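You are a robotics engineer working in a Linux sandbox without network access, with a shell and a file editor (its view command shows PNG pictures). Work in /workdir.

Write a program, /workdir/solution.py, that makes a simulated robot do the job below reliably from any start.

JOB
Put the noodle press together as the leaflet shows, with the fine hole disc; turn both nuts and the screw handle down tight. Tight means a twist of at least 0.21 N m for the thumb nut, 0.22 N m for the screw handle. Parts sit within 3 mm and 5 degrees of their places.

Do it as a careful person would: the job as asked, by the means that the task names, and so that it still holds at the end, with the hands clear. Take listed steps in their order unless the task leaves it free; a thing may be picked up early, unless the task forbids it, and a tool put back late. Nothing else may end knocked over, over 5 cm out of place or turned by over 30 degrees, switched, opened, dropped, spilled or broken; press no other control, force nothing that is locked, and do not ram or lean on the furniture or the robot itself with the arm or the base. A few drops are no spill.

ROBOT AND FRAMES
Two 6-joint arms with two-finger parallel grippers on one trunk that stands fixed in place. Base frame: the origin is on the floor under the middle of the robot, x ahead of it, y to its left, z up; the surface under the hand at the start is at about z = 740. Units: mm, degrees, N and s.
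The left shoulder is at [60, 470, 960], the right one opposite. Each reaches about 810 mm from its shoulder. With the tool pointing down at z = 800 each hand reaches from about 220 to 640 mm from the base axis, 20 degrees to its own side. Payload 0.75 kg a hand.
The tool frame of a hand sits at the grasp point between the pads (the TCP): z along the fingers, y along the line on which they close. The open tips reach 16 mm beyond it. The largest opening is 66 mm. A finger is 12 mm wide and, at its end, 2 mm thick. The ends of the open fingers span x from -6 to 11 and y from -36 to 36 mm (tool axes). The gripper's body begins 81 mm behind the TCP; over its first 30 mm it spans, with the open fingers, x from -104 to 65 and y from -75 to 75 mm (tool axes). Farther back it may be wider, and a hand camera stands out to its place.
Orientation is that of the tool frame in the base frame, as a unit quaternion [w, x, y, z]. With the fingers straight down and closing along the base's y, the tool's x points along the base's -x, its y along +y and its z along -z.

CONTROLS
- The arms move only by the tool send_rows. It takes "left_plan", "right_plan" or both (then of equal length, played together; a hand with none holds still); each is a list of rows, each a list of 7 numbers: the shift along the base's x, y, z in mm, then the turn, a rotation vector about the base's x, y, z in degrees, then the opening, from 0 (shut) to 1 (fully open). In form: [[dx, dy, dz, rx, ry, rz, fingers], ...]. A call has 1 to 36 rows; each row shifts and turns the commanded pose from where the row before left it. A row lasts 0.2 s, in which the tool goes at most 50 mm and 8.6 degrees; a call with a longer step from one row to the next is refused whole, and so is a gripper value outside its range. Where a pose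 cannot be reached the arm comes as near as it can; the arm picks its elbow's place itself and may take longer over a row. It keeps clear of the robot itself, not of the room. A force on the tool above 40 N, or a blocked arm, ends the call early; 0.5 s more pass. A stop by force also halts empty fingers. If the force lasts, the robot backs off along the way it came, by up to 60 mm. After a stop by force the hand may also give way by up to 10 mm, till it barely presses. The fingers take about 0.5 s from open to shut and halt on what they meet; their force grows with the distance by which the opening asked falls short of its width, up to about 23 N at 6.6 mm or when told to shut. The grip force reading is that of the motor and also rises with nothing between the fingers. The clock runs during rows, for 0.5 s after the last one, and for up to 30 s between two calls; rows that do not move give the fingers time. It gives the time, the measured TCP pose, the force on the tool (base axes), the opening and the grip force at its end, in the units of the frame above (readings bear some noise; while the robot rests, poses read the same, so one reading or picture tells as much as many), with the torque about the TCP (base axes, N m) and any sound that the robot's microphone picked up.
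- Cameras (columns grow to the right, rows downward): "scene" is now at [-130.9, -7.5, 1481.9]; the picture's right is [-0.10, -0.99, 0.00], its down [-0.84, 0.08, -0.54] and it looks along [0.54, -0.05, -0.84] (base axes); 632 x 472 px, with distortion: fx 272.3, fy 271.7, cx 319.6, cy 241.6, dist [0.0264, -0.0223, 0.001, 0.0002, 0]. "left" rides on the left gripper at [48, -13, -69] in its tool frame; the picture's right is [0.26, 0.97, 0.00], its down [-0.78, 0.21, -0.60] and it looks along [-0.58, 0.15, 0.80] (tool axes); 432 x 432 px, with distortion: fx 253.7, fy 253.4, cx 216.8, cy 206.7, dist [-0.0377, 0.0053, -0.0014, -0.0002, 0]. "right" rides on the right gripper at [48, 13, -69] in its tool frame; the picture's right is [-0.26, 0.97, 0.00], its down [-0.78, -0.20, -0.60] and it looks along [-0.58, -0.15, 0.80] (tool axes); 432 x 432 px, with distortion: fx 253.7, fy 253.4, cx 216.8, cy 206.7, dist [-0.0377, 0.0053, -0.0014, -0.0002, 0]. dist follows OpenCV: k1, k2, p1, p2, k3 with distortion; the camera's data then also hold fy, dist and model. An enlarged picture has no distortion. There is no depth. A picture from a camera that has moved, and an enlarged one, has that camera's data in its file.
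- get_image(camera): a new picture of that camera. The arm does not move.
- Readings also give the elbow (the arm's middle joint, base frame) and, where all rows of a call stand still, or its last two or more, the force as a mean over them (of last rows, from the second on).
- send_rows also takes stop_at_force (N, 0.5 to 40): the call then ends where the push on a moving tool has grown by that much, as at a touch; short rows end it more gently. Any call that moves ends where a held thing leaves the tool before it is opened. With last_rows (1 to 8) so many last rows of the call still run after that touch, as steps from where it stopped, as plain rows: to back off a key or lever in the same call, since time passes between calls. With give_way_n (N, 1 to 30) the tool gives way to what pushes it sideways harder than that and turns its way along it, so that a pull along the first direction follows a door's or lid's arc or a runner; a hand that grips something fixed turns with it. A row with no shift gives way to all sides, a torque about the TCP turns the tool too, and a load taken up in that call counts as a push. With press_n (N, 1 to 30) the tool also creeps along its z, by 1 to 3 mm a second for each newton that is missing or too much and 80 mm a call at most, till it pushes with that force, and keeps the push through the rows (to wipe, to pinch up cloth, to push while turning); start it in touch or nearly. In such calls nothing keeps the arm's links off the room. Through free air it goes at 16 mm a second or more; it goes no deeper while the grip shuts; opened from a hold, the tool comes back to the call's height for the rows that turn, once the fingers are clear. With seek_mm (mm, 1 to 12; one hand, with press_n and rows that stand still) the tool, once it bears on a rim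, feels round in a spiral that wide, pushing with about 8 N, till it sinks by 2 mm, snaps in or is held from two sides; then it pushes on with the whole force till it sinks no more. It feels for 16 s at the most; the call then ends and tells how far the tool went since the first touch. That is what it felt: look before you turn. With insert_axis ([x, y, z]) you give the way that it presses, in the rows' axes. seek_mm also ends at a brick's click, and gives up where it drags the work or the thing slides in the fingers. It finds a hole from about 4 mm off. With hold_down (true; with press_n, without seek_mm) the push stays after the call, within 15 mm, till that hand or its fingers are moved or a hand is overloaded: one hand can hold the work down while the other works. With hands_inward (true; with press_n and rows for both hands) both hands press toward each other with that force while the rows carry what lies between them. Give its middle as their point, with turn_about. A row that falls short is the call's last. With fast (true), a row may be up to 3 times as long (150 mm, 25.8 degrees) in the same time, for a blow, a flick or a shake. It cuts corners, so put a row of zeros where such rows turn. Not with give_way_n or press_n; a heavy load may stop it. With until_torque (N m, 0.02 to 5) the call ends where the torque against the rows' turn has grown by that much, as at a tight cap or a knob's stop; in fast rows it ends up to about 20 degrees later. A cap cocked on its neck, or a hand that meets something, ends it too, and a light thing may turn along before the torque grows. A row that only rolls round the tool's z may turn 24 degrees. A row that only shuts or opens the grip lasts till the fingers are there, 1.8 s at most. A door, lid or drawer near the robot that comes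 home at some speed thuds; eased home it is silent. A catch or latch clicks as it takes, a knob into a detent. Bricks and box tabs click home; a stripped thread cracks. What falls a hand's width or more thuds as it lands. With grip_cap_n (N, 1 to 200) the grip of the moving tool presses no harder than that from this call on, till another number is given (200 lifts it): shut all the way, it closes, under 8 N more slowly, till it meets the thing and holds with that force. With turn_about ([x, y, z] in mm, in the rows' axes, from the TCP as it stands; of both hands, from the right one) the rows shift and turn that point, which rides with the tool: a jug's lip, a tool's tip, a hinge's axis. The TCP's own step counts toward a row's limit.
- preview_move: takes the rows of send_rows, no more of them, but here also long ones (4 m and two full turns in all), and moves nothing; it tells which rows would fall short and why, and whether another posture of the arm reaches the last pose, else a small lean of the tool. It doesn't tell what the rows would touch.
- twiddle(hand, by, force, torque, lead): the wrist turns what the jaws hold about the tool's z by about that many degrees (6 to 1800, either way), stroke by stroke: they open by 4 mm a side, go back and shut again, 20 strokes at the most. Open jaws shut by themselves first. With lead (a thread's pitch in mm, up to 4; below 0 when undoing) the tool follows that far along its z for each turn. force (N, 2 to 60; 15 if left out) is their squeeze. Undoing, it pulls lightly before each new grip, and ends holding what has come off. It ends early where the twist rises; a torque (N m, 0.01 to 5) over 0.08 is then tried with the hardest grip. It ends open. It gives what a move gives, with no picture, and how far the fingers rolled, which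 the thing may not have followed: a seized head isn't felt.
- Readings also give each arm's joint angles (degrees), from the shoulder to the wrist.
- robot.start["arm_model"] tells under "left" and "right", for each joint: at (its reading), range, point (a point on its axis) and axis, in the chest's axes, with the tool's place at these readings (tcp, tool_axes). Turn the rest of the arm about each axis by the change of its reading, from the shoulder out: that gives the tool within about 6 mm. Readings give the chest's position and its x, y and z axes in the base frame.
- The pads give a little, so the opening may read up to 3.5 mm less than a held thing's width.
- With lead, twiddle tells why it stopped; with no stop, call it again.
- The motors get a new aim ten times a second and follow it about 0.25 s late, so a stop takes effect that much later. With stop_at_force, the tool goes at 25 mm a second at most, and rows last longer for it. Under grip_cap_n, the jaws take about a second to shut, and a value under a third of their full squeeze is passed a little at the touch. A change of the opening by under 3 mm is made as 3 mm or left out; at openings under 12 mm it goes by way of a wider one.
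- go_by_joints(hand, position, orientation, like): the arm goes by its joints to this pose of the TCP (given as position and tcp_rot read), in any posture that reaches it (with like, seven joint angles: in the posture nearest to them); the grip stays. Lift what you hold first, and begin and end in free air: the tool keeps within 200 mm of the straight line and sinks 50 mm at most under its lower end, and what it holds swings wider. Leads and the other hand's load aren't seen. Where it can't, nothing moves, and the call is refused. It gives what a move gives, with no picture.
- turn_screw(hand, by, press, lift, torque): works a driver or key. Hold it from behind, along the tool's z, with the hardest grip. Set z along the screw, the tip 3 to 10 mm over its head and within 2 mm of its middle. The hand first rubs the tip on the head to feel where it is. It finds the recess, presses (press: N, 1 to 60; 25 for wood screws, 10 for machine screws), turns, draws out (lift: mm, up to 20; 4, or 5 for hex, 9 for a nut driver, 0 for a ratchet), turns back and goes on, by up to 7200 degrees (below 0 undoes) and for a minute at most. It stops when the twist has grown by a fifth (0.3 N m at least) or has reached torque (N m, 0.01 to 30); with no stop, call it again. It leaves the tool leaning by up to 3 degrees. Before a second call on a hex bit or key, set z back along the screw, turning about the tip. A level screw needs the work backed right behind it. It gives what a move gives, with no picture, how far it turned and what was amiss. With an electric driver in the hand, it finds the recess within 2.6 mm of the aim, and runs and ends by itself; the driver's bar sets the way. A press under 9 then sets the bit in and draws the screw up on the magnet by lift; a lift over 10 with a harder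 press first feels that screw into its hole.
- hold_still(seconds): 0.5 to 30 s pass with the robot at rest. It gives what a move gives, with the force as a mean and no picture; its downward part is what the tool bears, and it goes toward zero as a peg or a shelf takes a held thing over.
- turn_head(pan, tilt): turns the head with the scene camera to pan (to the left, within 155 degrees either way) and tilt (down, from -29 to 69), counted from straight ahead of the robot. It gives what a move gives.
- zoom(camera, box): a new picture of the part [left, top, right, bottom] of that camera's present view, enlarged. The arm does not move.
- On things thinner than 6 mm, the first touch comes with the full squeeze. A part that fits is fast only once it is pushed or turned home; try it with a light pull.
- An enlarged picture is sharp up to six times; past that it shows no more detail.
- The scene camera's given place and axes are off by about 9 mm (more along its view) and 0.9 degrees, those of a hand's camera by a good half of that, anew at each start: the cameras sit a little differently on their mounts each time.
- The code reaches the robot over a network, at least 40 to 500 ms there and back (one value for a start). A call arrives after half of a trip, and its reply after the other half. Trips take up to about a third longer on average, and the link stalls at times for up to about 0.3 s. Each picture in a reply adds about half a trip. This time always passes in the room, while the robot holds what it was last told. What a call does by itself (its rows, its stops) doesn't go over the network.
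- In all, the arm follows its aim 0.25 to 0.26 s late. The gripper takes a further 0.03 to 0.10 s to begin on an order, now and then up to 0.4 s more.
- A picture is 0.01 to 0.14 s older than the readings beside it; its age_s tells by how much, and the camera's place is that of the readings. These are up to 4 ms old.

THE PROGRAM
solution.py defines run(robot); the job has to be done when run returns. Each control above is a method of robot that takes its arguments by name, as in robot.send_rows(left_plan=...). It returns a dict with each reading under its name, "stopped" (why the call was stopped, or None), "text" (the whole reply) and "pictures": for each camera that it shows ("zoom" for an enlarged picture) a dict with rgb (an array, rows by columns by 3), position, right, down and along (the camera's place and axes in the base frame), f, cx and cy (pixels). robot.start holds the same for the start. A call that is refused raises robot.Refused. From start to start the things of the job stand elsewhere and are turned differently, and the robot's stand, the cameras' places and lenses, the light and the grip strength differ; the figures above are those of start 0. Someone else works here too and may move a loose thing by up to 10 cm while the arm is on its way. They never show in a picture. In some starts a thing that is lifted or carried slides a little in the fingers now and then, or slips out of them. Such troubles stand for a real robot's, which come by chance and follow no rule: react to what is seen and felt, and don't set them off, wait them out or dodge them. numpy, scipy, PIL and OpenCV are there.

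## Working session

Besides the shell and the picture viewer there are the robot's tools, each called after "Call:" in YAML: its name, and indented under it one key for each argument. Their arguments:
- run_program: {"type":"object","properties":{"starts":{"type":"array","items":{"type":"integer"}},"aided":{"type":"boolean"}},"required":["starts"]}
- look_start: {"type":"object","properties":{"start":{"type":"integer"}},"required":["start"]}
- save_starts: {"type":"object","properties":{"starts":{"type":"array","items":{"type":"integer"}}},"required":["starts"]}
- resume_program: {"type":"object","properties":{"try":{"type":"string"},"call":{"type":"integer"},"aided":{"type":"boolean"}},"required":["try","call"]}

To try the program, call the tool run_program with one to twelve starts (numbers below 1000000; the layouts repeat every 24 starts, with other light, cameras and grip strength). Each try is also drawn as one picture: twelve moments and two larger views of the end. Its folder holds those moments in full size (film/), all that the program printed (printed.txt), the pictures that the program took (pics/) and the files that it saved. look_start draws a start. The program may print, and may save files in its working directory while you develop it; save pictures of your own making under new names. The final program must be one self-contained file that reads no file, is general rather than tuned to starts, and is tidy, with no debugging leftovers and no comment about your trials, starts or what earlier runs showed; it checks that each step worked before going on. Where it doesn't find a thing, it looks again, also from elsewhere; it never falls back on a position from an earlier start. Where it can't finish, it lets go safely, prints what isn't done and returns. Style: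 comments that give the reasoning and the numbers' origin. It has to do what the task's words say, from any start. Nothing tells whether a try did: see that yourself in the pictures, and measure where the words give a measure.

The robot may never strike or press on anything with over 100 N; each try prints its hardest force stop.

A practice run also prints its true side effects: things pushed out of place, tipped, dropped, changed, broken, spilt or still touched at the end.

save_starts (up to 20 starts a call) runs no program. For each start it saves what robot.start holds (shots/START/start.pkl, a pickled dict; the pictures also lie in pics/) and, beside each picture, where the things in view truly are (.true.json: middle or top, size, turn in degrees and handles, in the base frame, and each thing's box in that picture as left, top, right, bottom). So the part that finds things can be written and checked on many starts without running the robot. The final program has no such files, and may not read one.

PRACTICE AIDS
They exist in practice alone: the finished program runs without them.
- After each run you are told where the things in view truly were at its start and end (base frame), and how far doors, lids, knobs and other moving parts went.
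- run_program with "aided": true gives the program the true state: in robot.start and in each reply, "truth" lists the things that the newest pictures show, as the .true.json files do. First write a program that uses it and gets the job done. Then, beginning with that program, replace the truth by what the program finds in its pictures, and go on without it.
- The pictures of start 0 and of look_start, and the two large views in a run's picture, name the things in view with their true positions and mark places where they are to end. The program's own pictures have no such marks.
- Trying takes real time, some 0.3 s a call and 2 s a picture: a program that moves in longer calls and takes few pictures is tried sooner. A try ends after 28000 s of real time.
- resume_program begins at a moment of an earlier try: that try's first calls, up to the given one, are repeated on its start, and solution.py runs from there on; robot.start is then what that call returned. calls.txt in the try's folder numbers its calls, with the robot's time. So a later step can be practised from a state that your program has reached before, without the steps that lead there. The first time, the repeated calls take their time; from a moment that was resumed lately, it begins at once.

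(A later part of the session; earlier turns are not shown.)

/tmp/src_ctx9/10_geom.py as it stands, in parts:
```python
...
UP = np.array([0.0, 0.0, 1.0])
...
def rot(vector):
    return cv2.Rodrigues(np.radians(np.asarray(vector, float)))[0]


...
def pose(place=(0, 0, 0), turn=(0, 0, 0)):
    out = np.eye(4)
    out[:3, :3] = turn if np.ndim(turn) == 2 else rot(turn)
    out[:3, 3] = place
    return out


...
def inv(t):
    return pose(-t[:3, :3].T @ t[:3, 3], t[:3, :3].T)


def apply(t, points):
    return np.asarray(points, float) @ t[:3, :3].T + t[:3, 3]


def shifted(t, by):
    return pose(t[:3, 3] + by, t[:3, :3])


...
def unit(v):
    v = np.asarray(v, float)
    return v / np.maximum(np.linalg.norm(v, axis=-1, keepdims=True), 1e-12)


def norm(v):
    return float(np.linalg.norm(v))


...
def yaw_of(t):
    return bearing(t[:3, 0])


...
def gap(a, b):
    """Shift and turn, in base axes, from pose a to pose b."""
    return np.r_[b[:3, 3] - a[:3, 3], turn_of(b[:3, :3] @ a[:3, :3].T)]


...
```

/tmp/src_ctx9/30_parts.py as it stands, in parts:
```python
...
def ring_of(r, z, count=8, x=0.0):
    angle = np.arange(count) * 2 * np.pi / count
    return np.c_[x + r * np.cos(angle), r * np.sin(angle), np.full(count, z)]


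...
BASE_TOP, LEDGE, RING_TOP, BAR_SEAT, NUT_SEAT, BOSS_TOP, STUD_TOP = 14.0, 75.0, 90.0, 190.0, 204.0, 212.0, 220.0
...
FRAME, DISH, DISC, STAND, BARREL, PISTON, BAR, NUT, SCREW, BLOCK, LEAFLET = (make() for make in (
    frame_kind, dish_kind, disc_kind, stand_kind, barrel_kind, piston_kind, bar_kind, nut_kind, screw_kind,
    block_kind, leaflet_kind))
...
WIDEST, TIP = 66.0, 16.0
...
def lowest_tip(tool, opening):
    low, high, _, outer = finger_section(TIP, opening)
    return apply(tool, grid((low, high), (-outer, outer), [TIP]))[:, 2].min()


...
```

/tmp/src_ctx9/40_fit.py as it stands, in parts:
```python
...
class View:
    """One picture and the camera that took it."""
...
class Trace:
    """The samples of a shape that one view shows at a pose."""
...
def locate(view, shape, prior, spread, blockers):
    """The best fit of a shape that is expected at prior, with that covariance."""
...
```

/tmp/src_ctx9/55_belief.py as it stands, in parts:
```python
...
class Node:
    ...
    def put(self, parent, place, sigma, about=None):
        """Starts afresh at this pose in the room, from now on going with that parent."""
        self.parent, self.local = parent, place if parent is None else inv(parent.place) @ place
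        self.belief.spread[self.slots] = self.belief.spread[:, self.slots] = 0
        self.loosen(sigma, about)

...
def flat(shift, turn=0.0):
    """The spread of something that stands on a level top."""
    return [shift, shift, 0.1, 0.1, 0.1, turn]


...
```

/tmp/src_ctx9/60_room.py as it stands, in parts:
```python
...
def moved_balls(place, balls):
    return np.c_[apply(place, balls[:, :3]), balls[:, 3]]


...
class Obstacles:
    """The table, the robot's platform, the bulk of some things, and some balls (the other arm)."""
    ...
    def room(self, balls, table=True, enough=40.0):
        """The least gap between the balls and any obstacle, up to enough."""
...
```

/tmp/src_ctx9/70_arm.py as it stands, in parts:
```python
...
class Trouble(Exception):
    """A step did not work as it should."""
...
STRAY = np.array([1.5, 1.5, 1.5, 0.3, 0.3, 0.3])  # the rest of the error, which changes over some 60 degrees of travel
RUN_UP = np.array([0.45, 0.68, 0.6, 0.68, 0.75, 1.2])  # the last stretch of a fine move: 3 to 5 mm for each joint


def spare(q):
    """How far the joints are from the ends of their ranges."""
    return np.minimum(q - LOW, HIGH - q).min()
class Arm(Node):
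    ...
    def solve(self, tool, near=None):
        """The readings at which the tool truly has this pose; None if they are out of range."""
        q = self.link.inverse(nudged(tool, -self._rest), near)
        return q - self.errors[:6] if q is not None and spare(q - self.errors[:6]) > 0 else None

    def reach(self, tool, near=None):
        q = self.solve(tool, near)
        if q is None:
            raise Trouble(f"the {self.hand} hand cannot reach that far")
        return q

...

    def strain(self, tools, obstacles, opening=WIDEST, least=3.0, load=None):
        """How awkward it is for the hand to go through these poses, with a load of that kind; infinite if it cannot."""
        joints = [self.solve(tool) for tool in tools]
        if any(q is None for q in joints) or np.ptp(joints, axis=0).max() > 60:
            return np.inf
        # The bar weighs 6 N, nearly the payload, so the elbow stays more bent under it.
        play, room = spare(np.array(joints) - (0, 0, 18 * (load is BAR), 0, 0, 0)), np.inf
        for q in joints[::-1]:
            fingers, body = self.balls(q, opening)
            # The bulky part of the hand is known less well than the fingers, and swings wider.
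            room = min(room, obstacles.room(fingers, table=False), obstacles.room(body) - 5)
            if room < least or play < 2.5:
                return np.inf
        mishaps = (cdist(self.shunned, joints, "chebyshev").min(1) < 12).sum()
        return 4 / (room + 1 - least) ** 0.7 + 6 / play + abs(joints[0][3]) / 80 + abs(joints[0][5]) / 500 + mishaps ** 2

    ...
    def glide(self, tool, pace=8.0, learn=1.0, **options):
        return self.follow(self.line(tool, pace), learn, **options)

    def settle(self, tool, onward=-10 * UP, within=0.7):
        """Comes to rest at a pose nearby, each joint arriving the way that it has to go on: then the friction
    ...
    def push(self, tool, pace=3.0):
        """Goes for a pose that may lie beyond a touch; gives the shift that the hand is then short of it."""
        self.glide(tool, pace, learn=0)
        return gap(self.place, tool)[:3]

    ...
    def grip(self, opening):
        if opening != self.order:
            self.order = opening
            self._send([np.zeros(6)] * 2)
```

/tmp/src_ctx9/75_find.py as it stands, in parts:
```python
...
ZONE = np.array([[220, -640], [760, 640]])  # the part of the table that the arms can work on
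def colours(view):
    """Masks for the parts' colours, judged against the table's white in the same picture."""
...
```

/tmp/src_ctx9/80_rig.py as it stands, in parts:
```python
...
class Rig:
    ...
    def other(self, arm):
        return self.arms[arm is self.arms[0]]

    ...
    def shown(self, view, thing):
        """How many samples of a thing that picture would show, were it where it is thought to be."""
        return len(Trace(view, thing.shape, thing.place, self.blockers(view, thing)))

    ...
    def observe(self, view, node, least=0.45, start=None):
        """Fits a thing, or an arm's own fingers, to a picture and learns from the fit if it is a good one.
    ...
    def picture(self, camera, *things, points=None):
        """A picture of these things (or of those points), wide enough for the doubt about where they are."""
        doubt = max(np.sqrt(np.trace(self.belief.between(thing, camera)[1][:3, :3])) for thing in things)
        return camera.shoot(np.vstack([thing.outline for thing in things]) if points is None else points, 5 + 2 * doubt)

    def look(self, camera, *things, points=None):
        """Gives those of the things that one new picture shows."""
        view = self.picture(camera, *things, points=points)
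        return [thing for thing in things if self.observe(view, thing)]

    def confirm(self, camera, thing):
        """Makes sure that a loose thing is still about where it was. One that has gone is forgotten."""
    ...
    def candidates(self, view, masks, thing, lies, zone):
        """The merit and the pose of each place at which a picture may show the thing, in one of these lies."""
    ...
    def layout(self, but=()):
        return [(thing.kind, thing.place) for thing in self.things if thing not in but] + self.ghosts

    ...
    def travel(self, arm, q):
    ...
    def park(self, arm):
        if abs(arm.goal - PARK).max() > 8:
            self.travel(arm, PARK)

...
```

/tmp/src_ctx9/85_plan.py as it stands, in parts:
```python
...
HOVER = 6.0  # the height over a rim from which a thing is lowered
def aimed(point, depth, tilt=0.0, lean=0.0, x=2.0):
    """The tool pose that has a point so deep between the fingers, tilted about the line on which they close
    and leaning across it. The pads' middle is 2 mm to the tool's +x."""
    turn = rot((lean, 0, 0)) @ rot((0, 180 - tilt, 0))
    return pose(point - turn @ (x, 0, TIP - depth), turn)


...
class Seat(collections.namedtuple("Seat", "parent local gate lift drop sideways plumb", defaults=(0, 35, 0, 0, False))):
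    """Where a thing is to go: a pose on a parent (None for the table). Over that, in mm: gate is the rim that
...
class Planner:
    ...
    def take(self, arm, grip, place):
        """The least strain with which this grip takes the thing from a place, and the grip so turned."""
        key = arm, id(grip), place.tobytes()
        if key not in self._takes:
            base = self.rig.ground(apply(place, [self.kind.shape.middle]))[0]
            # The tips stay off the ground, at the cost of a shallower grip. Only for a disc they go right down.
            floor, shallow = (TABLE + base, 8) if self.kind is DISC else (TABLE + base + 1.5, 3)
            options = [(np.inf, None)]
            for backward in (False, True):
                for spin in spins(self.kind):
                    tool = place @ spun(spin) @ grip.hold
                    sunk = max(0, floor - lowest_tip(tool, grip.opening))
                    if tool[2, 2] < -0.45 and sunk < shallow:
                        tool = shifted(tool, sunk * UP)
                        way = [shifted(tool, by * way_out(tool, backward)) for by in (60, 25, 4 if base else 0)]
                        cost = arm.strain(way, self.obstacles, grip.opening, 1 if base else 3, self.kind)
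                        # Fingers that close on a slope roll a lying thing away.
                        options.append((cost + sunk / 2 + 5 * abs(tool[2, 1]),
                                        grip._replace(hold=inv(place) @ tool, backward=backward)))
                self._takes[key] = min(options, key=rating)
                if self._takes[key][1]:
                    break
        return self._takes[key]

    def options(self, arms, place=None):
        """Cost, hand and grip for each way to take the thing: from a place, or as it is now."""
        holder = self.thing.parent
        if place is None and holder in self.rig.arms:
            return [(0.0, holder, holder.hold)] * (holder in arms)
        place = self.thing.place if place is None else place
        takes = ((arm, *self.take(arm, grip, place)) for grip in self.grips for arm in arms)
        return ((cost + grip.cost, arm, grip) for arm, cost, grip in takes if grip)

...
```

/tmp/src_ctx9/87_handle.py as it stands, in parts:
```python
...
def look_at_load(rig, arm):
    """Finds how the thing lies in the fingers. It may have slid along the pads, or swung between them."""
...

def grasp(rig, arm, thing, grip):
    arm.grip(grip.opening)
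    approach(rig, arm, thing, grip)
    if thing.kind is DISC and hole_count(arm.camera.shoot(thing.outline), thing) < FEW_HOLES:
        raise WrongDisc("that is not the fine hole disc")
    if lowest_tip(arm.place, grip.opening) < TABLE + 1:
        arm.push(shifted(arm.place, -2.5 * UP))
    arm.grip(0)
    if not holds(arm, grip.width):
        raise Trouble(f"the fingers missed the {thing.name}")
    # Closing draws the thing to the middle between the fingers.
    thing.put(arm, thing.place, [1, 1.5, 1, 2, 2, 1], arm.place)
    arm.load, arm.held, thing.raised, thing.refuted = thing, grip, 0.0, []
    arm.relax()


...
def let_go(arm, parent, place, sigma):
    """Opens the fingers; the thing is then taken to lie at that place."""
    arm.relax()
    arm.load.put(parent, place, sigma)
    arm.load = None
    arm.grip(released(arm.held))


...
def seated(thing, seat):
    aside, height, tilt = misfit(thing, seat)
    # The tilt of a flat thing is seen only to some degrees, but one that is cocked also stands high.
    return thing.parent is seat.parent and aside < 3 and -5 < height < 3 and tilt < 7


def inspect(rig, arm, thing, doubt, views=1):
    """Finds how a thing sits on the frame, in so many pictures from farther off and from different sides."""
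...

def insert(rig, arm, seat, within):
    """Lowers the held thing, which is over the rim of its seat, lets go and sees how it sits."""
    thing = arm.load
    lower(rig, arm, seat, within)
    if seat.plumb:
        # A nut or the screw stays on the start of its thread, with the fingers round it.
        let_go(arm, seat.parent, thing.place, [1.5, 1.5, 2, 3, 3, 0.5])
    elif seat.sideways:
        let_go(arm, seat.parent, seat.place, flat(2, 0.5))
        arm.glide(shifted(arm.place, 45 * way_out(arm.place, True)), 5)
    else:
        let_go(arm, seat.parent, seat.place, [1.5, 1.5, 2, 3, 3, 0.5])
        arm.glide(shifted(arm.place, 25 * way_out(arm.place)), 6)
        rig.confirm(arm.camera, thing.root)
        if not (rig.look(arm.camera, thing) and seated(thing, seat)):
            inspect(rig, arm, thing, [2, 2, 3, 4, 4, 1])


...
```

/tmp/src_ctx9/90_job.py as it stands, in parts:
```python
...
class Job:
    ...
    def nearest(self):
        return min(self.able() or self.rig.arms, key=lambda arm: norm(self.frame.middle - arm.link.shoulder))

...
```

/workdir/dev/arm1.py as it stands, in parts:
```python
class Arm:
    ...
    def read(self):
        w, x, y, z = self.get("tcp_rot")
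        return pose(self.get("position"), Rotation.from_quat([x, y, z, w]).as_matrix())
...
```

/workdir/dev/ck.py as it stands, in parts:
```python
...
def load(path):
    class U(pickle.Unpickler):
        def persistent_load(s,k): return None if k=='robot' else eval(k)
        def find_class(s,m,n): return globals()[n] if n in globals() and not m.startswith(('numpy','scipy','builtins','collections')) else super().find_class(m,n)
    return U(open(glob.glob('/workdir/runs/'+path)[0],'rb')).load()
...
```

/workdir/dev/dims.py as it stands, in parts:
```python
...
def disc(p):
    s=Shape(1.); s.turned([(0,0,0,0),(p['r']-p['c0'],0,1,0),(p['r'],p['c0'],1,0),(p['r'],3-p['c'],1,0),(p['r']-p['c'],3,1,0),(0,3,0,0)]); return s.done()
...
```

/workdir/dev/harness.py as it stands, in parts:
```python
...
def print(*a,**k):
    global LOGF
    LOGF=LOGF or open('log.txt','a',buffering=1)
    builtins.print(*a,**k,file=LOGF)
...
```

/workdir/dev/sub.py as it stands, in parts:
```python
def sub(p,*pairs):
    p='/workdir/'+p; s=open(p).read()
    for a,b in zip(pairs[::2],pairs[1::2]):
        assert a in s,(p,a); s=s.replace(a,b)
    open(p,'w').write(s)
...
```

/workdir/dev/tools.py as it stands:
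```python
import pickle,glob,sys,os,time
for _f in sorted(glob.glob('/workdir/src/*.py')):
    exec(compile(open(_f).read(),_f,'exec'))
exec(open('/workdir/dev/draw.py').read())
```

```bash
cd /workdir; cat dev/ck.py dev/show.py; sed -n 1,223p src/40_fit.py
```

```text
# offline helpers: load a checkpoint and a saved panorama
exec(open('/workdir/dev/tools.py').read())
np.set_printoptions(precision=1,suppress=True,linewidth=200)
def load(path):
    class U(pickle.Unpickler):
        def persistent_load(s,k): return None if k=='robot' else eval(k)
        def find_class(s,m,n): return globals()[n] if n in globals() and not m.startswith(('numpy','scipy','builtins','collections')) else super().find_class(m,n)
    return U(open(glob.glob('/workdir/runs/'+path)[0],'rb')).load()
def pano(job,path,times=4.5):
    cam=job.rig.head; rgb=cv2.imread(glob.glob('/workdir/runs/'+path)[0])[...,::-1]
    pixel=cam.sees(np.r_[grid(*ZONE.T, (TABLE, TABLE + 100)), [[850, 0, TABLE + 290]]])[0]; low=pixel.min(0).clip(0,cam.size)
    c=((cam.whole.cx, cam.whole.cy) - low) * times
    return View(dict(rgb=rgb,f=cam.whole.f*times,cx=c[0],cy=c[1]),cam)
# usage: show.py run call [call...]  -> /tmp/a.png with overlays
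exec(open('/workdir/dev/tools.py').read())
K={k.name:k for k in list(globals().values()) if isinstance(k,Kind)}
class C: place=np.eye(4); arm=None
ims=[]; up=float(os.environ.get('UP',1)); d=sorted(glob.glob('/workdir/runs/'+sys.argv[1]+'*'))[0]
for n in sys.argv[2:]:
    e=pickle.load(open(d+'/ov/%04d.pkl'%int(n),'rb')); C.place=e['place']
    v=View(dict(rgb=cv2.imdecode(e['jpg'],1),f=e['f'],cx=e['cx'],cy=e['cy']),C)
    it=[(K[k].shape,p) for k,p in e['things']]+[(jaws(o),p) for o,p in e['jaws']]
    im=overlay(v,[] if os.environ.get('RAW') else it,up,it); cv2.putText(im,'%s %s %s'%(n,e['name'],e['ok']),(3,14),0,.5,(255,0,0),1); ims.append(im)
montage(ims,min(len(ims),int(os.environ.get('COLS',3))))
# ---------------------------------------------------------------- fitting shapes to pictures

def camera_pose(picture):
    axes = np.array([picture["right"], picture["down"], picture["along"]], float).T
    return pose(picture["position"], Rotation.from_matrix(axes).as_matrix())


class View:
    """One picture and the camera that took it."""

    def __init__(self, picture, camera):
        self.rgb = np.ascontiguousarray(picture["rgb"])
        self.f, self.cx, self.cy = picture["f"], picture["cx"], picture["cy"]
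        self.camera, self.place = camera, camera.place
        self.height, self.width = self.rgb.shape[:2]
        # The root lifts the contrast in the dark green parts to that of the bright ones.
        self.tone = cv2.GaussianBlur(np.sqrt(self.rgb.astype(np.float32) + 6), (0, 0), 0.7)
        self._maps = {}

    @property
    def eye(self):
        return self.place[:3, 3]

    def local(self, points):
        return (np.asarray(points, float) - self.eye) @ self.place[:3, :3]

    def project(self, points):
        local = self.local(points)
        return local[..., :2] / np.maximum(local[..., 2:], 1.0) * self.f + (self.cx, self.cy)

    def rates(self, points, about):
        """How the points' pixels change with a shift, and with a turn about the given point (n x 2 x 6)."""
        local = self.local(points)
        flat = np.concatenate([np.tile(np.eye(2), (len(local), 1, 1)), -(local[:, :2] / local[:, 2:])[..., None]], 2)
        shift = flat @ self.place[:3, :3].T * (self.f / local[:, 2])[:, None, None]
        return np.concatenate([shift, np.radians(np.cross((points - about)[:, None], shift))], 2)

    def scale(self, point):
        """Pixels to a millimetre at that point."""
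        return self.f / max(self.local(point)[2], 1.0)

    def inside(self, pixel, margin=3):
        return ((pixel > margin) & (pixel < (self.width - 1 - margin, self.height - 1 - margin))).all(-1)

    def sample(self, pixel, image=None):
        pixel = np.asarray(pixel, np.float32)
        flat = pixel.reshape(len(pixel), -1, 2)
        out = cv2.remap(self.tone if image is None else image, flat, None, cv2.INTER_LINEAR,
                        borderMode=cv2.BORDER_REPLICATE)
        return out.reshape(*pixel.shape[:-1], -1)

    def edge_maps(self, shrink):
        """Edge strength (0 to 255) for eight directions, in a picture shrunk by that factor."""
        if shrink not in self._maps:
            xx = xy = yy = 0
            for channel in range(3):
                small = cv2.resize(self.tone[..., channel], None, fx=1 / shrink, fy=1 / shrink,
                                   interpolation=cv2.INTER_AREA)
                gx, gy = (cv2.Sobel(small, cv2.CV_32F, *d, ksize=3, scale=1 / 8) for d in ((1, 0), (0, 1)))
                xx, xy, yy = xx + gx * gx, xy + gx * gy, yy + gy * gy
            strength, angle = np.sqrt(xx + yy), np.arctan2(2 * xy, xx - yy)
            del small, gx, gy, xx, xy, yy
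            # What stands out from its surroundings counts: soft shadows and busy print do not.
            strength /= strength + 0.12 + cv2.GaussianBlur(strength, (0, 0), 3)
            maps = self._maps[shrink] = np.empty((8, *angle.shape), np.uint8)
            for k in range(8):
                sharp = strength * np.clip(np.cos(angle - np.float32(k * np.pi / 4)), 0, 1) ** 2
                maps[k] = cv2.GaussianBlur(cv2.dilate(sharp, np.ones((3, 3))) + sharp, (0, 0), 0.6) * 127.5
        return self._maps[shrink]

    def edge_window(self, shrink, low, high):
        """The part of the edge maps between these corners, scaled to 1, with faint edges beyond the picture."""
        maps = self.edge_maps(shrink)
        (left, top), (right, bottom) = np.clip([low, high], 0, maps.shape[:0:-1])
        border = (0, 0), (top - low[1], high[1] - bottom), (left - low[0], high[0] - right)
        return np.pad(maps[:, top:bottom, left:right] / np.float32(255), border, constant_values=0.12)


def hidden(points, eye, blockers):
    """Which points lie behind any of the blockers, each a shape and its pose."""
    out = np.zeros(len(points), bool)
    rays = unit(points - eye)
    for shape, place in blockers:
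        centre = apply(place, shape.middle) - eye
        near = ~out & (np.linalg.norm(np.cross(rays, centre), axis=1) < shape.size / 2 + 30)
        if near.any():
            back = inv(place)
            out[near] = shape.hides(apply(back, points[near]), apply(back, eye))
    return out


class Trace:
    """The samples of a shape that one view shows at a pose."""

    def __init__(self, view, shape, place, blockers=(), spacing=4.0, most=500, whole=False):
        self.view, self.shape = view, shape
        eye = apply(inv(place), view.eye)
        points, weight, out = shape.edges(eye)
        world = apply(place, points)
        which = np.flatnonzero((weight > 0) & (view.local(world)[:, 2] > 20)
                               & (whole | view.inside(view.project(world))))
        stride = max(1.0, spacing / (shape.step * view.scale(apply(place, shape.middle))), len(which) / most / 1.5)
        which = which[np.arange(0, len(which) - 0.5, stride).astype(int)]
        lifted = points[which] + 0.35 * out[which]
        seen = ~shape.hides(lifted, eye)
        seen[seen] = ~hidden(apply(place, lifted[seen]), view.eye, blockers)
        self.which, self.weight = which[seen], weight[which[seen]]
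        self.points = points[self.which]

    def __len__(self):
        return len(self.which)

    def pixels(self, place):
        """Pixel, unit normal and pixels a millimetre along the edge, for each sample."""
        pixel = self.view.project(apply(place, self.points))
        along = self.view.project(apply(place, self.points + 0.1 * self.shape.tangent[self.which])) - pixel
        return pixel, unit(along)[:, ::-1] * (1, -1), np.linalg.norm(along, axis=1) * 10

    def directions(self, place):
        """Which of the eight edge maps each sample belongs to."""
        normal = self.pixels(place)[1]
        return np.round(np.arctan2(normal[:, 1], normal[:, 0]) * 8 / np.pi).astype(int) % 8

    def search(self, place, reach):
        """Keeps, for each sample, the four strongest edges within reach pixels across it."""
        self.start, self.normal, density = self.pixels(place)
        across = np.arange(-reach - 2, reach + 2.1, 0.5)
        length = np.maximum(3.0, self.shape.smear[self.which] * density)
        along = self.normal[:, ::-1] * (1, -1) * length[:, None]
        spots = (self.start[:, None, None] + across[None, :, None, None] * self.normal[:, None, None]
                 + np.linspace(-0.4, 0.4, 5)[None, None, :, None] * along[:, None, None])
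        profile = self.view.sample(spots).mean(2)
        slope = np.linalg.norm(profile[:, 3:] - profile[:, :-3], axis=2) / 1.5
        left, mid, right = slope[:, :-2], slope[:, 1:-1], slope[:, 2:]
        peak = np.where((mid > left) & (mid >= right), mid, 0)
        best = np.argsort(-peak, axis=1)[:, :4]
        left, mid, right, peak = (np.take_along_axis(v, best, 1) for v in (left, mid, right, peak))
        self.offset = across[best + 1] + 0.75 + 0.25 * (left - right) / np.minimum(left - 2 * mid + right, -1e-6)
        # A slope of 0.15 a pixel is about twice the grain; the floor under a peak takes soft shading out.
        peak = np.maximum(peak - np.quantile(slope, 0.3, axis=1)[:, None], 0)
        self.strength = peak ** 2 / (peak ** 2 + 0.15 ** 2) * (0.35 + 0.65 * peak / (peak.max(1, keepdims=True) + 1e-6))

    def misfit(self, place, spread):
        """Distance to the likeliest edge, its weight, and how the distance changes with the pose."""
        world = apply(place, self.points)
        moved = ((self.view.project(world) - self.start) * self.normal).sum(1)
        distance = self.offset - moved[:, None]
        likely = self.strength / (1 + (distance / spread) ** 2) ** 2
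        best = likely.argmax(1)[:, None]
        distance, likely = (np.take_along_axis(v, best, 1)[:, 0] for v in (distance, likely))
        return distance, likely, (self.normal[:, None] @ self.view.rates(world, place[:3, 3]))[:, 0]


class Fit:
    """A fitted pose and its covariance. score is the share of the expected edges that were found, count
    their number, and surprise the squared distance from where it was expected, in standard deviations."""

    def __init__(self, place, spread, score=0.0, count=0, surprise=0.0):
        self.place, self.spread, self.score, self.count, self.surprise = place, spread, score, count, surprise

    @property
    def merit(self):
        return self.score * self.count / (self.count + 8) - 0.003 * self.surprise


def refine(view, shape, place, prior, spread, blockers, reach):
    """Moves a shape from place till its edges lie on the picture's, held to prior by the covariance spread."""
    stiffness = np.linalg.inv(spread)
    for reach in [r for r in (14, 9, 5, 3) if r <= reach] + [2, 2]:
        trace = Trace(view, shape, place, blockers)
        if len(trace) < 6:
            return Fit(prior, spread)
        trace.search(place, reach)
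        for width in np.geomspace(0.8 * reach, max(0.8, reach / 3), 4):
            distance, likely, rates = trace.misfit(place, width)
            # Neighbouring samples share their errors, so each counts as good to two pixels only.
            weight = trace.weight * likely / max(2.0, width) ** 2
            info = stiffness + rates.T @ (rates * weight[:, None])
            place = nudged(place, np.linalg.solve(info, stiffness @ gap(place, prior) + rates.T @ (weight * distance)))
    away = gap(prior, place)
    score = np.average(np.minimum(1, 2 * likely), weights=trace.weight)
    return Fit(place, np.linalg.inv(info), score, len(trace), away @ stiffness @ away)


def slide(view, shape, place, blockers, reach):
    """Slides the shape's edges over the picture by up to reach pixels; gives the best scores and shifts."""
    shrink = int(np.clip(round(shape.size * view.scale(apply(place, shape.middle)) / 130), 1, 3))
    trace = Trace(view, shape, place, blockers, spacing=3 * shrink, most=160)
    if len(trace) < 6:
        return []
    span = int(min(reach, view.width / 2) / shrink) + 1
    spots = ((trace.pixels(place)[0] + 0.5) / shrink).astype(int)
    maps = view.edge_window(shrink, spots.min(0) - span, spots.max(0) + span + 1)
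    total = np.zeros((2 * span + 1,) * 2, np.float32)
    for (u, v), direction, weight in zip(spots - spots.min(0), trace.directions(place), trace.weight / trace.weight.sum()):
        total += weight * maps[direction, v:v + 2 * span + 1, u:u + 2 * span + 1]
    peaks = sorted(np.argwhere(total == cv2.dilate(total, np.ones((5, 5)))), key=lambda p: -total[p[0], p[1]])
    return [(total[v, u], (np.array([u, v]) - span) * shrink) for v, u in peaks[:4]]


def locate(view, shape, prior, spread, blockers):
    """The best fit of a shape that is expected at prior, with that covariance."""
    trace = Trace(view, shape, prior, blockers, most=60)
    if len(trace) < 6:
        return Fit(prior, spread)
    rates = view.rates(apply(prior, trace.points), prior[:3, 3])
    mean, root = rates.mean(0), np.linalg.cholesky(spread)
    scatter = mean @ spread @ mean.T + np.eye(2)
    gain = spread @ mean.T @ np.linalg.inv(scatter)
    # Sliding covers the shift in the picture; the greatest change of the outline beyond that needs its own starts.
    _, bends, ways = np.linalg.svd((rates - mean).reshape(-1, 6) @ root / np.sqrt(len(rates)), full_matrices=False)
    starts = []
    for times in (0, -1.6, 1.6) if bends[0] > 3 else (0,):
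        place = nudged(prior, times * root @ ways[0])
        for score, shift in slide(view, shape, place, blockers, 4 * np.sqrt(np.trace(scatter)) + 2):
            unlikely = shift @ np.linalg.solve(scatter, shift) + times ** 2
            starts.append((score - 0.002 * unlikely, nudged(place, gain @ shift)))
    starts.sort(key=lambda start: -start[0])
    fits = [refine(view, shape, place, prior, spread, blockers, 5 + 2 * bends[0])
            for place in [prior] + [place for _, place in starts[:3]]]
    return max(fits, key=lambda fit: fit.merit)
```

```bash
cd /workdir; python3 dev/show.py 042_start50 489 && echo ok
```

```text
ok
```

View /tmp/a.png

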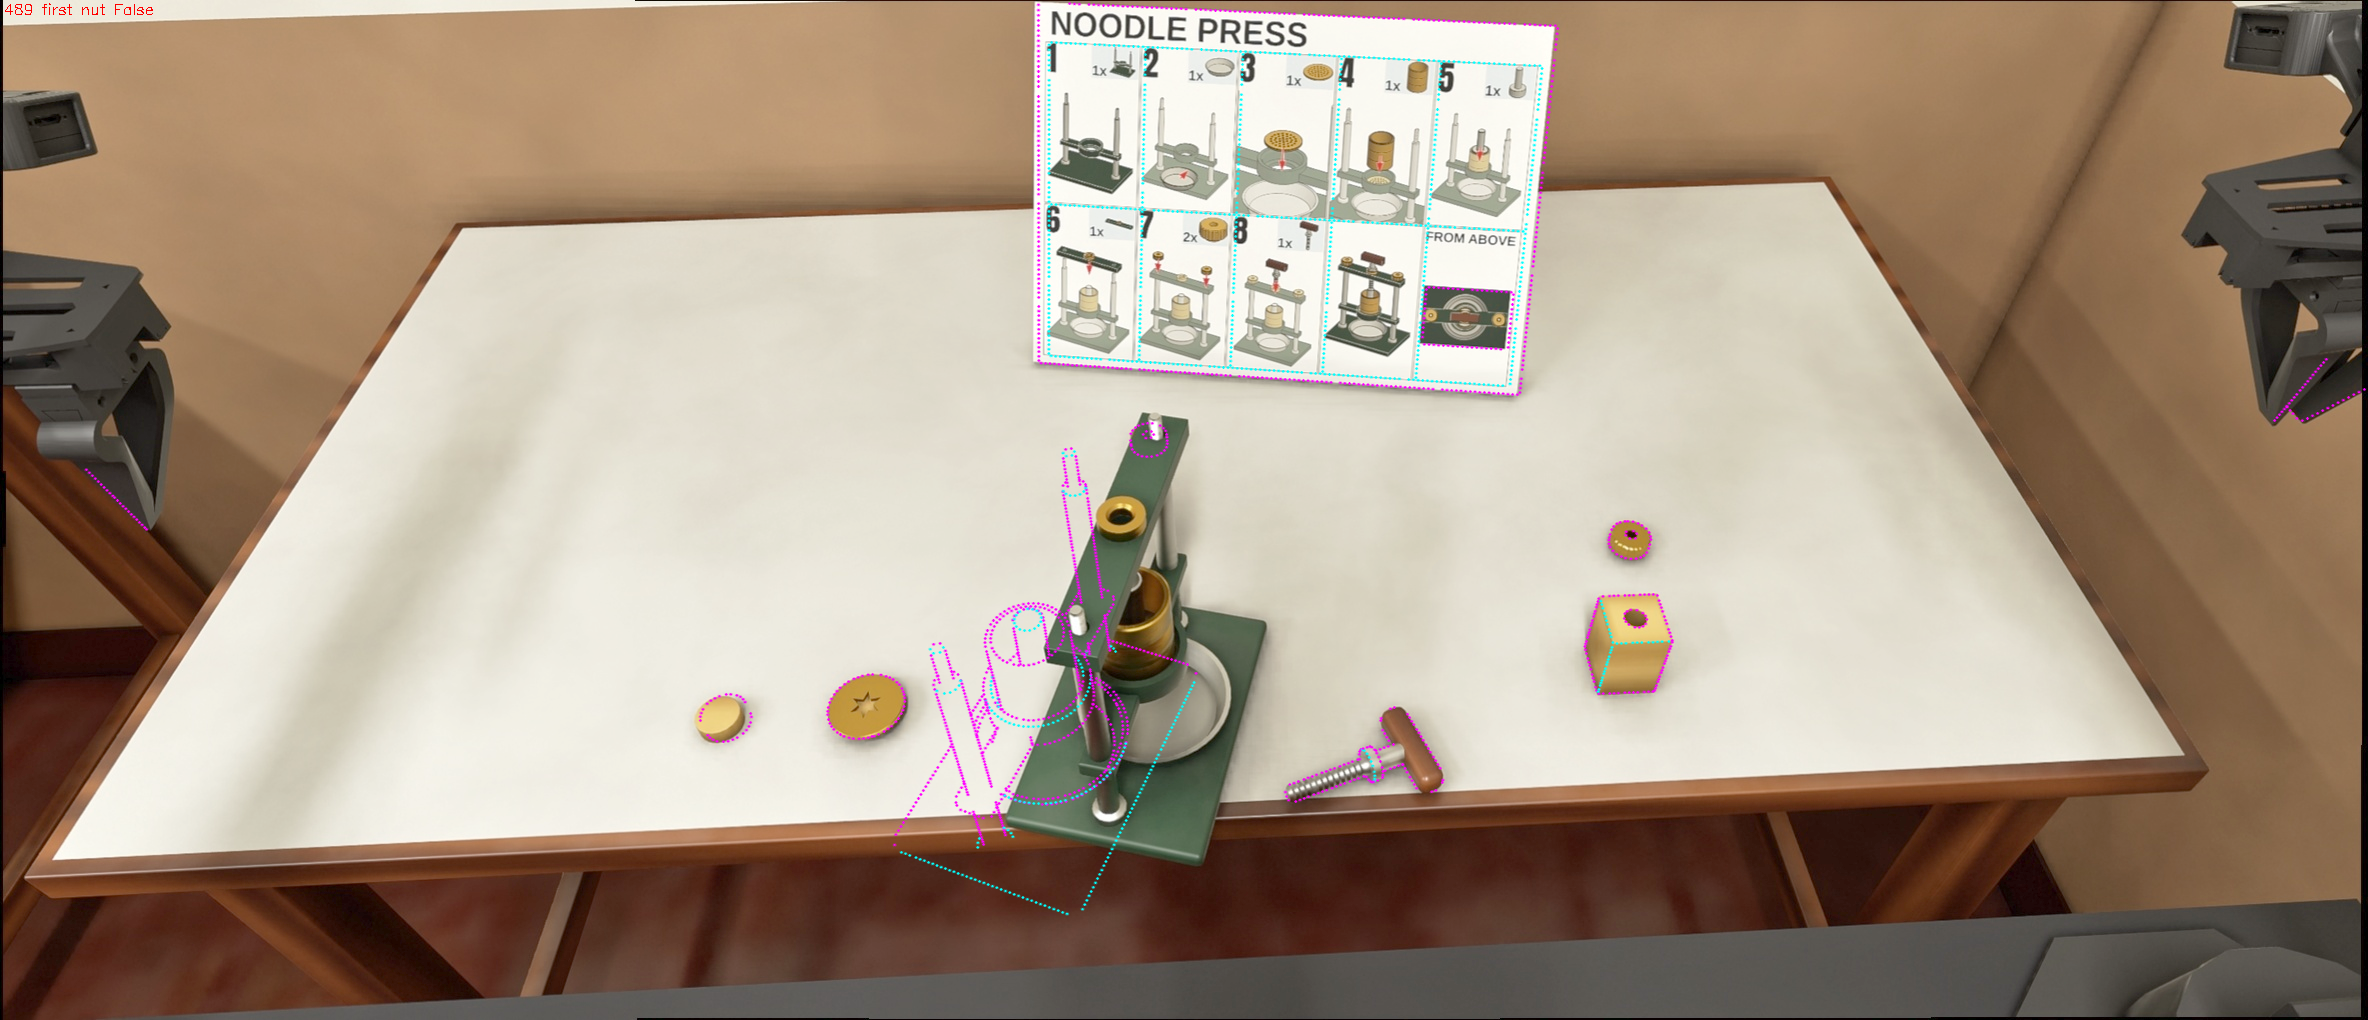

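```bash
cd /workdir; cat > dev/refind.py <<'E'
exec(open('/workdir/dev/ck.py').read())
def view_of(job,run,n):
    e=pickle.load(open('/workdir/runs/%s/ov/%04d.pkl'%(run,n),'rb'))
    return View(dict(rgb=cv2.imdecode(e['jpg'],1),f=e['f'],cx=e['cx'],cy=e['cy']),job.rig.head),e
if __name__=='__main__':
  run=sys.argv[1]
  for n in map(int,sys.argv[2:]):
    job=load('%s/ck_%d.pkl'%(run,n)); rig=job.rig; F=job.frame; view,e=view_of(job,run,n)
    T=[t for t in e['truth'] if 'frame' in t['name']][0]; print(n,'truth',T['centre'],T['yaw'],'belief',F.middle,yaw_of(F.place))
    print(' shown',rig.shown(view,F),'whole',len(Trace(view,F.shape,F.place,whole=True)))
    t0=time.time()
    for m,p in rig.candidates(view,colours(view),F,FRAME.lies,ZONE): print('  %.2f'%m,p[:3,3],'%.0f'%yaw_of(p))
    print('  %.0fs'%(time.time()-t0))
E
python3 dev/refind.py 042_start50 489 517 558
```

```text
489 truth [384.0, 52.0, 850.0] -16.0 belief [360.6 112.  850.2] -23.824953050166982
 shown 524 whole 644
  0.49 [385.  52. 740.] 164
  0.31 [383.7  51.7 740. ] 164
  0.29 [386.5  55.3 740. ] 167
  0.24 [384.2  60.  740. ] -9
  0.22 [384.3  50.4 740. ] -7
  0.18 [365.6  58.6 740. ] -8
  0.23 [387.   52.2 740. ] 165
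  0.09 [327.   35.2 740. ] 61
  3s
517 truth [355.0, 16.0, 849.0] 10.0 belief [360.6 112.  850.2] -23.82582888999457
 shown 524 whole 644
  0.42 [356.4  16.1 740. ] 10
  0.27 [355.4  17.1 740. ] 10
  0.13 [386.2  -5.5 740. ] 33
  0.18 [355.3  54.5 740. ] 175
  0.17 [354.2   5.8 740. ] -178
  0.16 [311.7  43.  740. ] 172
  0.13 [366.5  -3.9 740. ] 173
  0.14 [343.5  45.9 740. ] 34
  3s
558 truth [335.0, 56.0, 849.0] 13.0 belief [360.6 112.  850.2] -23.82685050070511
 shown 510 whole 644
  0.46 [337.1  56.1 740. ] 12
  0.21 [352.3  62.4 740. ] 26
  0.25 [340.3  56.7 740. ] 12
  0.16 [326.1  58.3 740. ] 25
  0.33 [337.6  56.3 740. ] 12
  0.18 [338.7  55.3 740. ] 175
  0.17 [350.3  34.8 740. ] 36
  0.15 [376.5  54.5 740. ] 177
  3s
```

```bash
cd /workdir; cat dev/sub.py; cat > /tmp/e1.py <<'E'
exec(open('dev/sub.py').read())
sub('src/70_arm.py',
'''RUN_UP = np.array([0.45, 0.68, 0.6, 0.68, 0.75, 1.2])  # the last stretch of a fine move: 3 to 5 mm for each joint
''','''RUN_UP = np.array([0.45, 0.68, 0.6, 0.68, 0.75, 1.2])  # the last stretch of a fine move: 3 to 5 mm for each joint
# The bar weighs 6 N, nearly the payload, and the barrel 2.5 N. With the middle of the hand some 25 mm farther
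# from the shoulder than this, that joint no longer lifts them.
CARRY = {BAR: 550.0, BARREL: 625.0}
''',
'''    def strain(self, tools, obstacles, opening=WIDEST, least=3.0, load=None):
        """How awkward it is for the hand to go through these poses, with a load of that kind; infinite if it cannot."""
        joints = [self.solve(tool) for tool in tools]
        if any(q is None for q in joints) or np.ptp(joints, axis=0).max() > 60:
            return np.inf
        # The bar weighs 6 N, nearly the payload, so the elbow stays more bent under it.
''','''    def overreach(self, tool, load):
        """The level shift that brings the hand near enough to its shoulder to lift a load of that kind."""
        inward = (self.link.shoulder - apply(tool, (0, 0, -100))) * (1, 1, 0)
        return unit(inward) * max(norm(inward) - CARRY.get(load, np.inf), 0)

    def strain(self, tools, obstacles, opening=WIDEST, least=3.0, load=None):
        """How awkward it is for the hand to go through these poses, with a load of that kind; infinite if it cannot."""
        if load in CARRY and any(norm(self.overreach(tool, load)) > 1 for tool in tools):
            return np.inf
        joints = [self.solve(tool) for tool in tools]
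        if any(q is None for q in joints) or np.ptp(joints, axis=0).max() > 60:
            return np.inf
        # Under the bar the elbow stays more bent, or the load would read as a blow.
''')
sub('src/85_plan.py',
'''                        cost = arm.strain(way, self.obstacles, grip.opening, 1 if base else 3, self.kind)
''','''                        cost = arm.strain(way, self.obstacles, grip.opening, 1 if base else 3)
                        if self.kind in CARRY and np.isfinite(cost):
                            cost += self.heave(arm, grip, tool, place)
''',
'''    def options(self, arms, place=None):
''','''    def heave(self, arm, grip, tool, place):
        """The strain of lifting a heavy thing. One that lies too far out is first slid nearer along the table."""
        slide = arm.overreach(tool, self.kind)
        lane = [moved_balls(shifted(place, share * slide), self.kind.balls) for share in np.linspace(0.2, 1, 5)]
        if norm(slide) and self.obstacles.room(np.vstack(lane), table=False) < min(norm(slide) / 3, 12):
            return np.inf
        way = [shifted(tool, slide + by * UP) for by in (25, 4)]
        return arm.strain(way, self.obstacles, grip.width, 1, self.kind) / 2 + norm(slide) / 20

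    def options(self, arms, place=None):
''')
sub('src/87_handle.py',
'''    grasp(rig, arm, thing, grip)
    # Under a load the stretched arm sags by up to 2 cm; each move makes up for what the last one lacked.
    lifted = shifted(arm.place, (HOVER if grip.backward else 25) * UP)
    for _ in range(3):
        arm.glide(lifted, 6)
        if gap(arm.place, lifted)[2] < (4 if grip.backward else 8):
            break
    look_at_load(rig, arm)
''','''    grasp(rig, arm, thing, grip)
    start = shifted(arm.place, arm.overreach(arm.place, thing.kind))
    if norm(gap(arm.place, start)) > 3:
        arm.glide(shifted(start, 3 * UP), 5)
    # Under a load the stretched arm sags by up to 2 cm; each move makes up for what the last one lacked.
    lifted = shifted(start, (HOVER if grip.backward else 25) * UP)
    for _ in range(3):
        arm.glide(lifted, 6)
        if gap(arm.place, lifted)[2] < (4 if grip.backward else 8):
            break
    if gap(arm.place, lifted)[2] > 20:
        let_go(arm, None, thing.place, flat(3, 3))
        raise Trouble(f"the {arm.hand} hand does not lift the {thing.name}")
    look_at_load(rig, arm)
''',
'''def insert(rig, arm, seat, within):
''','''def tamp(rig, arm, seat):
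    """A disc may wedge aslant in the ring. A fingertip on its high edge tips it flat; which edge that is
    hardly shows from above, so each side is pressed in turn."""
    def tips(turn, spot):
        tool = pose(turn=turn) @ aimed((0, 0, 0), 0, x=3.2)
        return shifted(tool, apply(seat.place, spot) - lowest_tip(tool, 0) * UP)

    spots, obstacles = ring_of(15, 4, 6), Obstacles([(FRAME, seat.parent.place), *rig.layout()])
    turns = [rot((0, 0, yaw)) @ rot((0, tilt, 0)) for yaw in range(0, 360, 20) for tilt in (0, -15, 15, -30, 30)]
    strain, turn = min(((arm.strain([tips(turn, spot + 24 * UP) for spot in spots], obstacles, 0, 8), turn)
                        for turn in turns), key=rating)
    if np.isfinite(strain):
        rig.park(rig.other(arm))
        rig.travel(arm, arm.reach(tips(turn, 70 * UP)))
        arm.grip(0)
        rig.confirm(arm.camera, seat.parent)
        for spot in spots:
            arm.settle(tips(turn, spot + 26 * UP), within=1.5)
            arm.push(tips(turn, spot))
            arm.push(tips(turn, spot + 26 * UP), 6)


def insert(rig, arm, seat, within):
''',
'''        if not (rig.look(arm.camera, thing) and seated(thing, seat)):
            inspect(rig, arm, thing, [2, 2, 3, 4, 4, 1])
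''','''        if not (rig.observe(rig.picture(arm.camera, thing), thing, least=0.6) and seated(thing, seat)):
            settle_in(rig, arm, thing, seat)
''')
E
grep -h -A3 -E "let go (disc|barrel|piston|bar) \[" runs/03[4-9]*/log.txt runs/04*/log.txt | grep -E "sees (disc|barrel|piston|bar) " | awk '{print $4,$5,$7,$9}' | sort | awk '{a[$1]=a[$1]" "$3"/"$4} END{for(k in a)print k,a[k]}'
```

```text
def sub(p,*pairs):
    p='/workdir/'+p; s=open(p).read()
    for a,b in zip(pairs[::2],pairs[1::2]):
        assert a in s,(p,a); s=s.replace(a,b)
    open(p,'w').write(s)
def between(p,a,b,new):
    p='/workdir/'+p; s=open(p).read(); i=s.index(a); j=s.index(b,i) if b else len(s); open(p,'w').write(s[:i]+new+s[j:])
barrel  0.65/299 0.66/309 0.67/305 0.68/229 0.68/293 0.69/299 0.69/317 0.70/307 0.71/292 0.72/211 0.72/317 0.73/226 0.74/215 0.76/300 0.77/292 0.77/306 0.77/308 0.79/302 0.79/311 0.80/198 0.80/310 0.81/292 0.81/306 0.81/308 0.86/221 0.87/216
piston  0.78/148 0.81/238 0.83/167 0.83/194 0.83/246 0.84/183 0.84/239 0.84/255 0.85/240 0.86/229 0.86/241 0.87/238 0.87/241 0.88/234 0.89/235 0.89/235 0.90/233 0.90/242 0.91/228 0.91/234 0.91/253 0.92/233 0.92/243 0.92/246 0.92/249 0.93/254
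disc  0.67/163 0.67/163 0.69/163 0.70/163 0.72/163 0.73/163 0.73/86 0.74/119 0.74/163 0.75/115 0.75/163 0.76/108 0.76/112 0.76/113 0.76/163 0.77/122 0.77/136 0.79/116 0.83/163 0.83/163 0.85/163 0.86/163 0.88/113 0.89/163 0.89/163 0.90/87 0.91/106 0.97/68
bar  0.63/304 0.71/317 0.72/318 0.77/301 0.79/302 0.79/323 0.80/319 0.83/319 0.84/329 0.84/370 0.85/282 0.86/314 0.87/299 0.88/318 0.88/329 0.89/305 0.90/305 0.90/309 0.91/300 0.91/302 0.91/305 0.91/309 0.92/305 0.93/301 0.93/305 0.93/314 0.93/318 0.94/319 0.95/313 0.95/327 0.95/408 0.96/312
```

```bash
cd /workdir; python3 - <<'E'
s=open('/tmp/e1.py').read()
s=s.replace('''        if not (rig.observe(rig.picture(arm.camera, thing), thing, least=0.6) and seated(thing, seat)):
            settle_in(rig, arm, thing, seat)
''','''        if not (rig.look(arm.camera, thing) and seated(thing, seat)):
            see_to(rig, arm, thing, seat, views=1)
''')
s=s.replace('''def tamp(rig, arm, seat):''','''def tamp(rig, arm, disc, seat):''')
s=s.replace('''    spots, obstacles = ring_of(15, 4, 6), Obstacles([(FRAME, seat.parent.place), *rig.layout()])
    turns = [rot((0, 0, yaw)) @ rot((0, tilt, 0)) for yaw in range(0, 360, 20) for tilt in (0, -15, 15, -30, 30)]
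''','''    spots, obstacles = ring_of(15, 4, 6), Obstacles(rig.layout(but=[disc]))
    turns = [rot((0, 0, yaw)) @ rot((0, tilt, 0)) for yaw in range(0, 360, 20) for tilt in (0, -15, 15, -30, 30)]
''')
s=s.replace('''            arm.push(tips(turn, spot + 26 * UP), 6)

''','''            arm.push(tips(turn, spot + 26 * UP), 6)
        disc.put(seat.parent, seat.place, flat(0.5))


def see_to(rig, arm, thing, seat, views):
    """Takes a better look at a part that does not seem to sit right."""
    if thing.kind is DISC:
        tamp(rig, arm, thing, seat)
    inspect(rig, arm, thing, [2, 2, 3, 4, 4, 1], views)

''')
s+='''
sub('src/90_job.py','inspect(rig, self.nearest(), thing, [2, 2, 3, 4, 4, 1], views=2)','see_to(rig, self.nearest(), thing, seat, views=2)',
"""                 (self.discs[0], Seat(frame, pose((0, 0, LEDGE)), 15, 60, drop=17), 0.8),
""","""                 # The fingers do not fit into the ring beside the disc, so it is let go where it was lined up.
                 (self.discs[0], Seat(frame, pose((0, 0, LEDGE)), 15, 60, drop=15 + HOVER), 0.7),
""")
sub('src/80_rig.py',
"""        kind, blockers = thing.kind, self.blockers(view, thing)
""","""        # What a thing bears has moved with it.
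        kind, borne = thing.kind, [other for other in self.things if other.root is thing and other is not thing]
        blockers = self.blockers(view, thing, *borne)
""",
"""            fit = locate(view, kind.shape, place, doubt, blockers)
            shown = fit.count""","""            carried = [(other.shape, place @ inv(thing.place) @ other.place) for other in borne]
            fit = locate(view, kind.shape, place, doubt, blockers + carried)
            shown = fit.count""",
"""    def blockers(self, view, but=None):
        out = [(thing.shape, thing.place) for thing in self.things if thing is not but]
        for arm in self.arms:
            if arm is not but:
""","""    def blockers(self, view, *but):
        out = [(thing.shape, thing.place) for thing in self.things if thing not in but]
        for arm in self.arms:
            if arm not in but:
""")
'''
exec(s)
E
python3 dev/refind.py 042_start50 489 517 558
```

```text
489 truth [384.0, 52.0, 850.0] -16.0 belief [360.6 112.  850.2] -23.824953050166982
 shown 524 whole 644
  0.58 [384.9  52.  740. ] 164
  0.36 [383.7  51.8 740. ] 163
  0.31 [385.   55.2 740. ] 167
  0.28 [385.2  61.  740. ] -9
  0.23 [386.8  61.1 740. ] -9
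  0.22 [384.3  61.  740. ] -8
  0.24 [386.5  52.1 740. ] 165
  0.10 [333.1  31.2 740. ] 63
  3s
517 truth [355.0, 16.0, 849.0] 10.0 belief [360.6 112.  850.2] -23.82582888999457
 shown 524 whole 644
  0.45 [357.3  16.1 740. ] 10
  0.36 [355.5  17.2 740. ] 10
  0.13 [382.1   0.1 740. ] 28
  0.19 [357.9  48.5 740. ] 170
  0.19 [354.2   5.8 740. ] -178
  0.16 [311.4  44.  740. ] 173
  0.14 [370.2   0.9 740. ] 177
  0.15 [343.9  43.3 740. ] 32
  3s
558 truth [335.0, 56.0, 849.0] 13.0 belief [360.6 112.  850.2] -23.82685050070511
 shown 510 whole 644
  0.55 [336.8  56.  740. ] 12
  0.26 [337.8  59.  740. ] 15
  0.31 [342.3  57.2 740. ] 12
  0.16 [325.5  58.1 740. ] 25
  0.36 [337.2  56.1 740. ] 12
  0.19 [344.8  53.3 740. ] 174
  0.20 [350.4  34.8 740. ] 36
  0.13 [402.1  77.1 740. ] 23
  3s
```

```bash
cd /workdir; for d in runs/038* runs/04*; do echo -n "$(basename $d): "; grep "scene sees frame" $d/log.txt | awk '{printf "%s ", $7}' | cut -c1-150; echo; done | grep -v '^$'
```

```text
038_start1: 0.81 0.83 0.69 0.69 0.74 0.67 0.70 0.68 0.67 0.68 0.68 0.68 0.69 
038_start10: 0.75 0.76 0.77 0.78 0.80 0.81 0.80 0.72 0.73 0.73 0.72 0.73 
038_start2: 0.69 0.70 0.73 0.74 0.76 0.73 0.74 0.71 0.71 0.71 0.72 0.71 0.72 
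038_start27: 0.77 0.77 0.75 0.77 0.81 0.80 0.81 0.81 0.82 0.81 0.81 0.82 0.81 0.81 0.81 
038_start33: 0.73 0.74 0.78 0.79 0.79 0.80 0.80 0.80 0.81 0.80 0.81 0.81 0.81 0.81 0.80 0.80 0.80 0.79 0.80 
038_start35: 0.79 0.81 0.84 0.81 0.82 0.80 0.82 0.82 0.82 0.82 0.81 0.81 0.80 0.81 0.81 0.82 0.80 0.81 0.81 0.80 0.81 0.81 0.81 
038_start4: 0.76 0.77 0.78 0.78 0.81 0.79 0.78 0.81 0.80 0.79 0.80 0.79 0.80 0.79 
038_start5: 0.75 0.78 0.76 0.74 0.76 0.76 0.75 0.75 0.77 0.78 0.77 0.76 0.77 0.75 0.76 0.73 0.76 0.76 0.75 0.76 0.75 0.75 0.76 0.74 
038_start6: 0.75 0.82 0.77 0.78 0.82 0.80 0.78 0.79 0.76 0.78 0.80 0.79 0.81 0.79 
038_start8: 0.67 0.66 0.76 0.77 0.76 0.77 0.78 0.76 0.78 0.76 0.75 0.71 0.71 0.72 0.73 
040_start3: 0.72 0.70 0.69 
040_start4: 0.76 0.76 0.73 0.73 0.74 0.76 
040_start7: 0.81 0.82 0.83 0.83 0.84 0.83 
040_start9: 0.79 0.77 0.80 0.17 0.82 0.82 0.83 0.83 
041_start0: 0.76 0.76 0.77 0.77 
041_start3: 0.72 0.72 0.72 
041_start7: 0.81 0.83 0.83 
041_start9: 0.79 0.78 0.79 
042_start27: 0.77 0.78 0.77 0.72 0.77 0.79 0.81 0.80 0.80 0.80 0.87 0.86 0.85 0.87 0.88 0.88 0.87 0.86 0.84 
042_start35: 0.79 0.82 0.84 0.80 0.79 0.83 0.83 0.83 0.83 0.85 0.86 0.86 0.89 0.91 0.79 
042_start48: 0.73 0.73 0.84 0.81 0.82 0.86 0.81 0.82 0.91 0.94 0.96 0.89 
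042_start49: 0.85 0.86 0.73 0.76 0.74 0.75 0.75 0.75 0.75 0.74 0.74 0.74 0.73 0.73 0.73 0.74 
042_start5: 0.75 0.78 0.74 0.76 0.79 0.77 0.76 0.06 0.72 0.92 0.92 0.95 0.95 0.94 0.93 0.94 0.93 0.83 0.94 0.83 0.95 0.94 0.94 0.94 
042_start50: 0.74 0.72 0.78 0.80 0.80 0.81 0.78 0.78 0.78 0.09 0.04 0.04 0.09 0.09 0.08 0.09 
042_start52: 0.72 0.71 0.82 0.79 0.81 0.80 0.80 0.92 0.89 0.89 0.85 
042_start54: 0.84 0.82 0.81 0.79 0.78 0.82 0.81 0.83 0.88 0.89 0.89 0.89 0.78 0.78 0.78 
042_start55: 0.85 0.85 0.85 0.84 0.82 0.84 0.83 0.82 0.93 0.92 0.94 0.89 
042_start56: 0.71 0.72 0.77 0.77 0.74 0.78 0.78 0.76 0.79 0.91 0.91 0.90 0.83 
```

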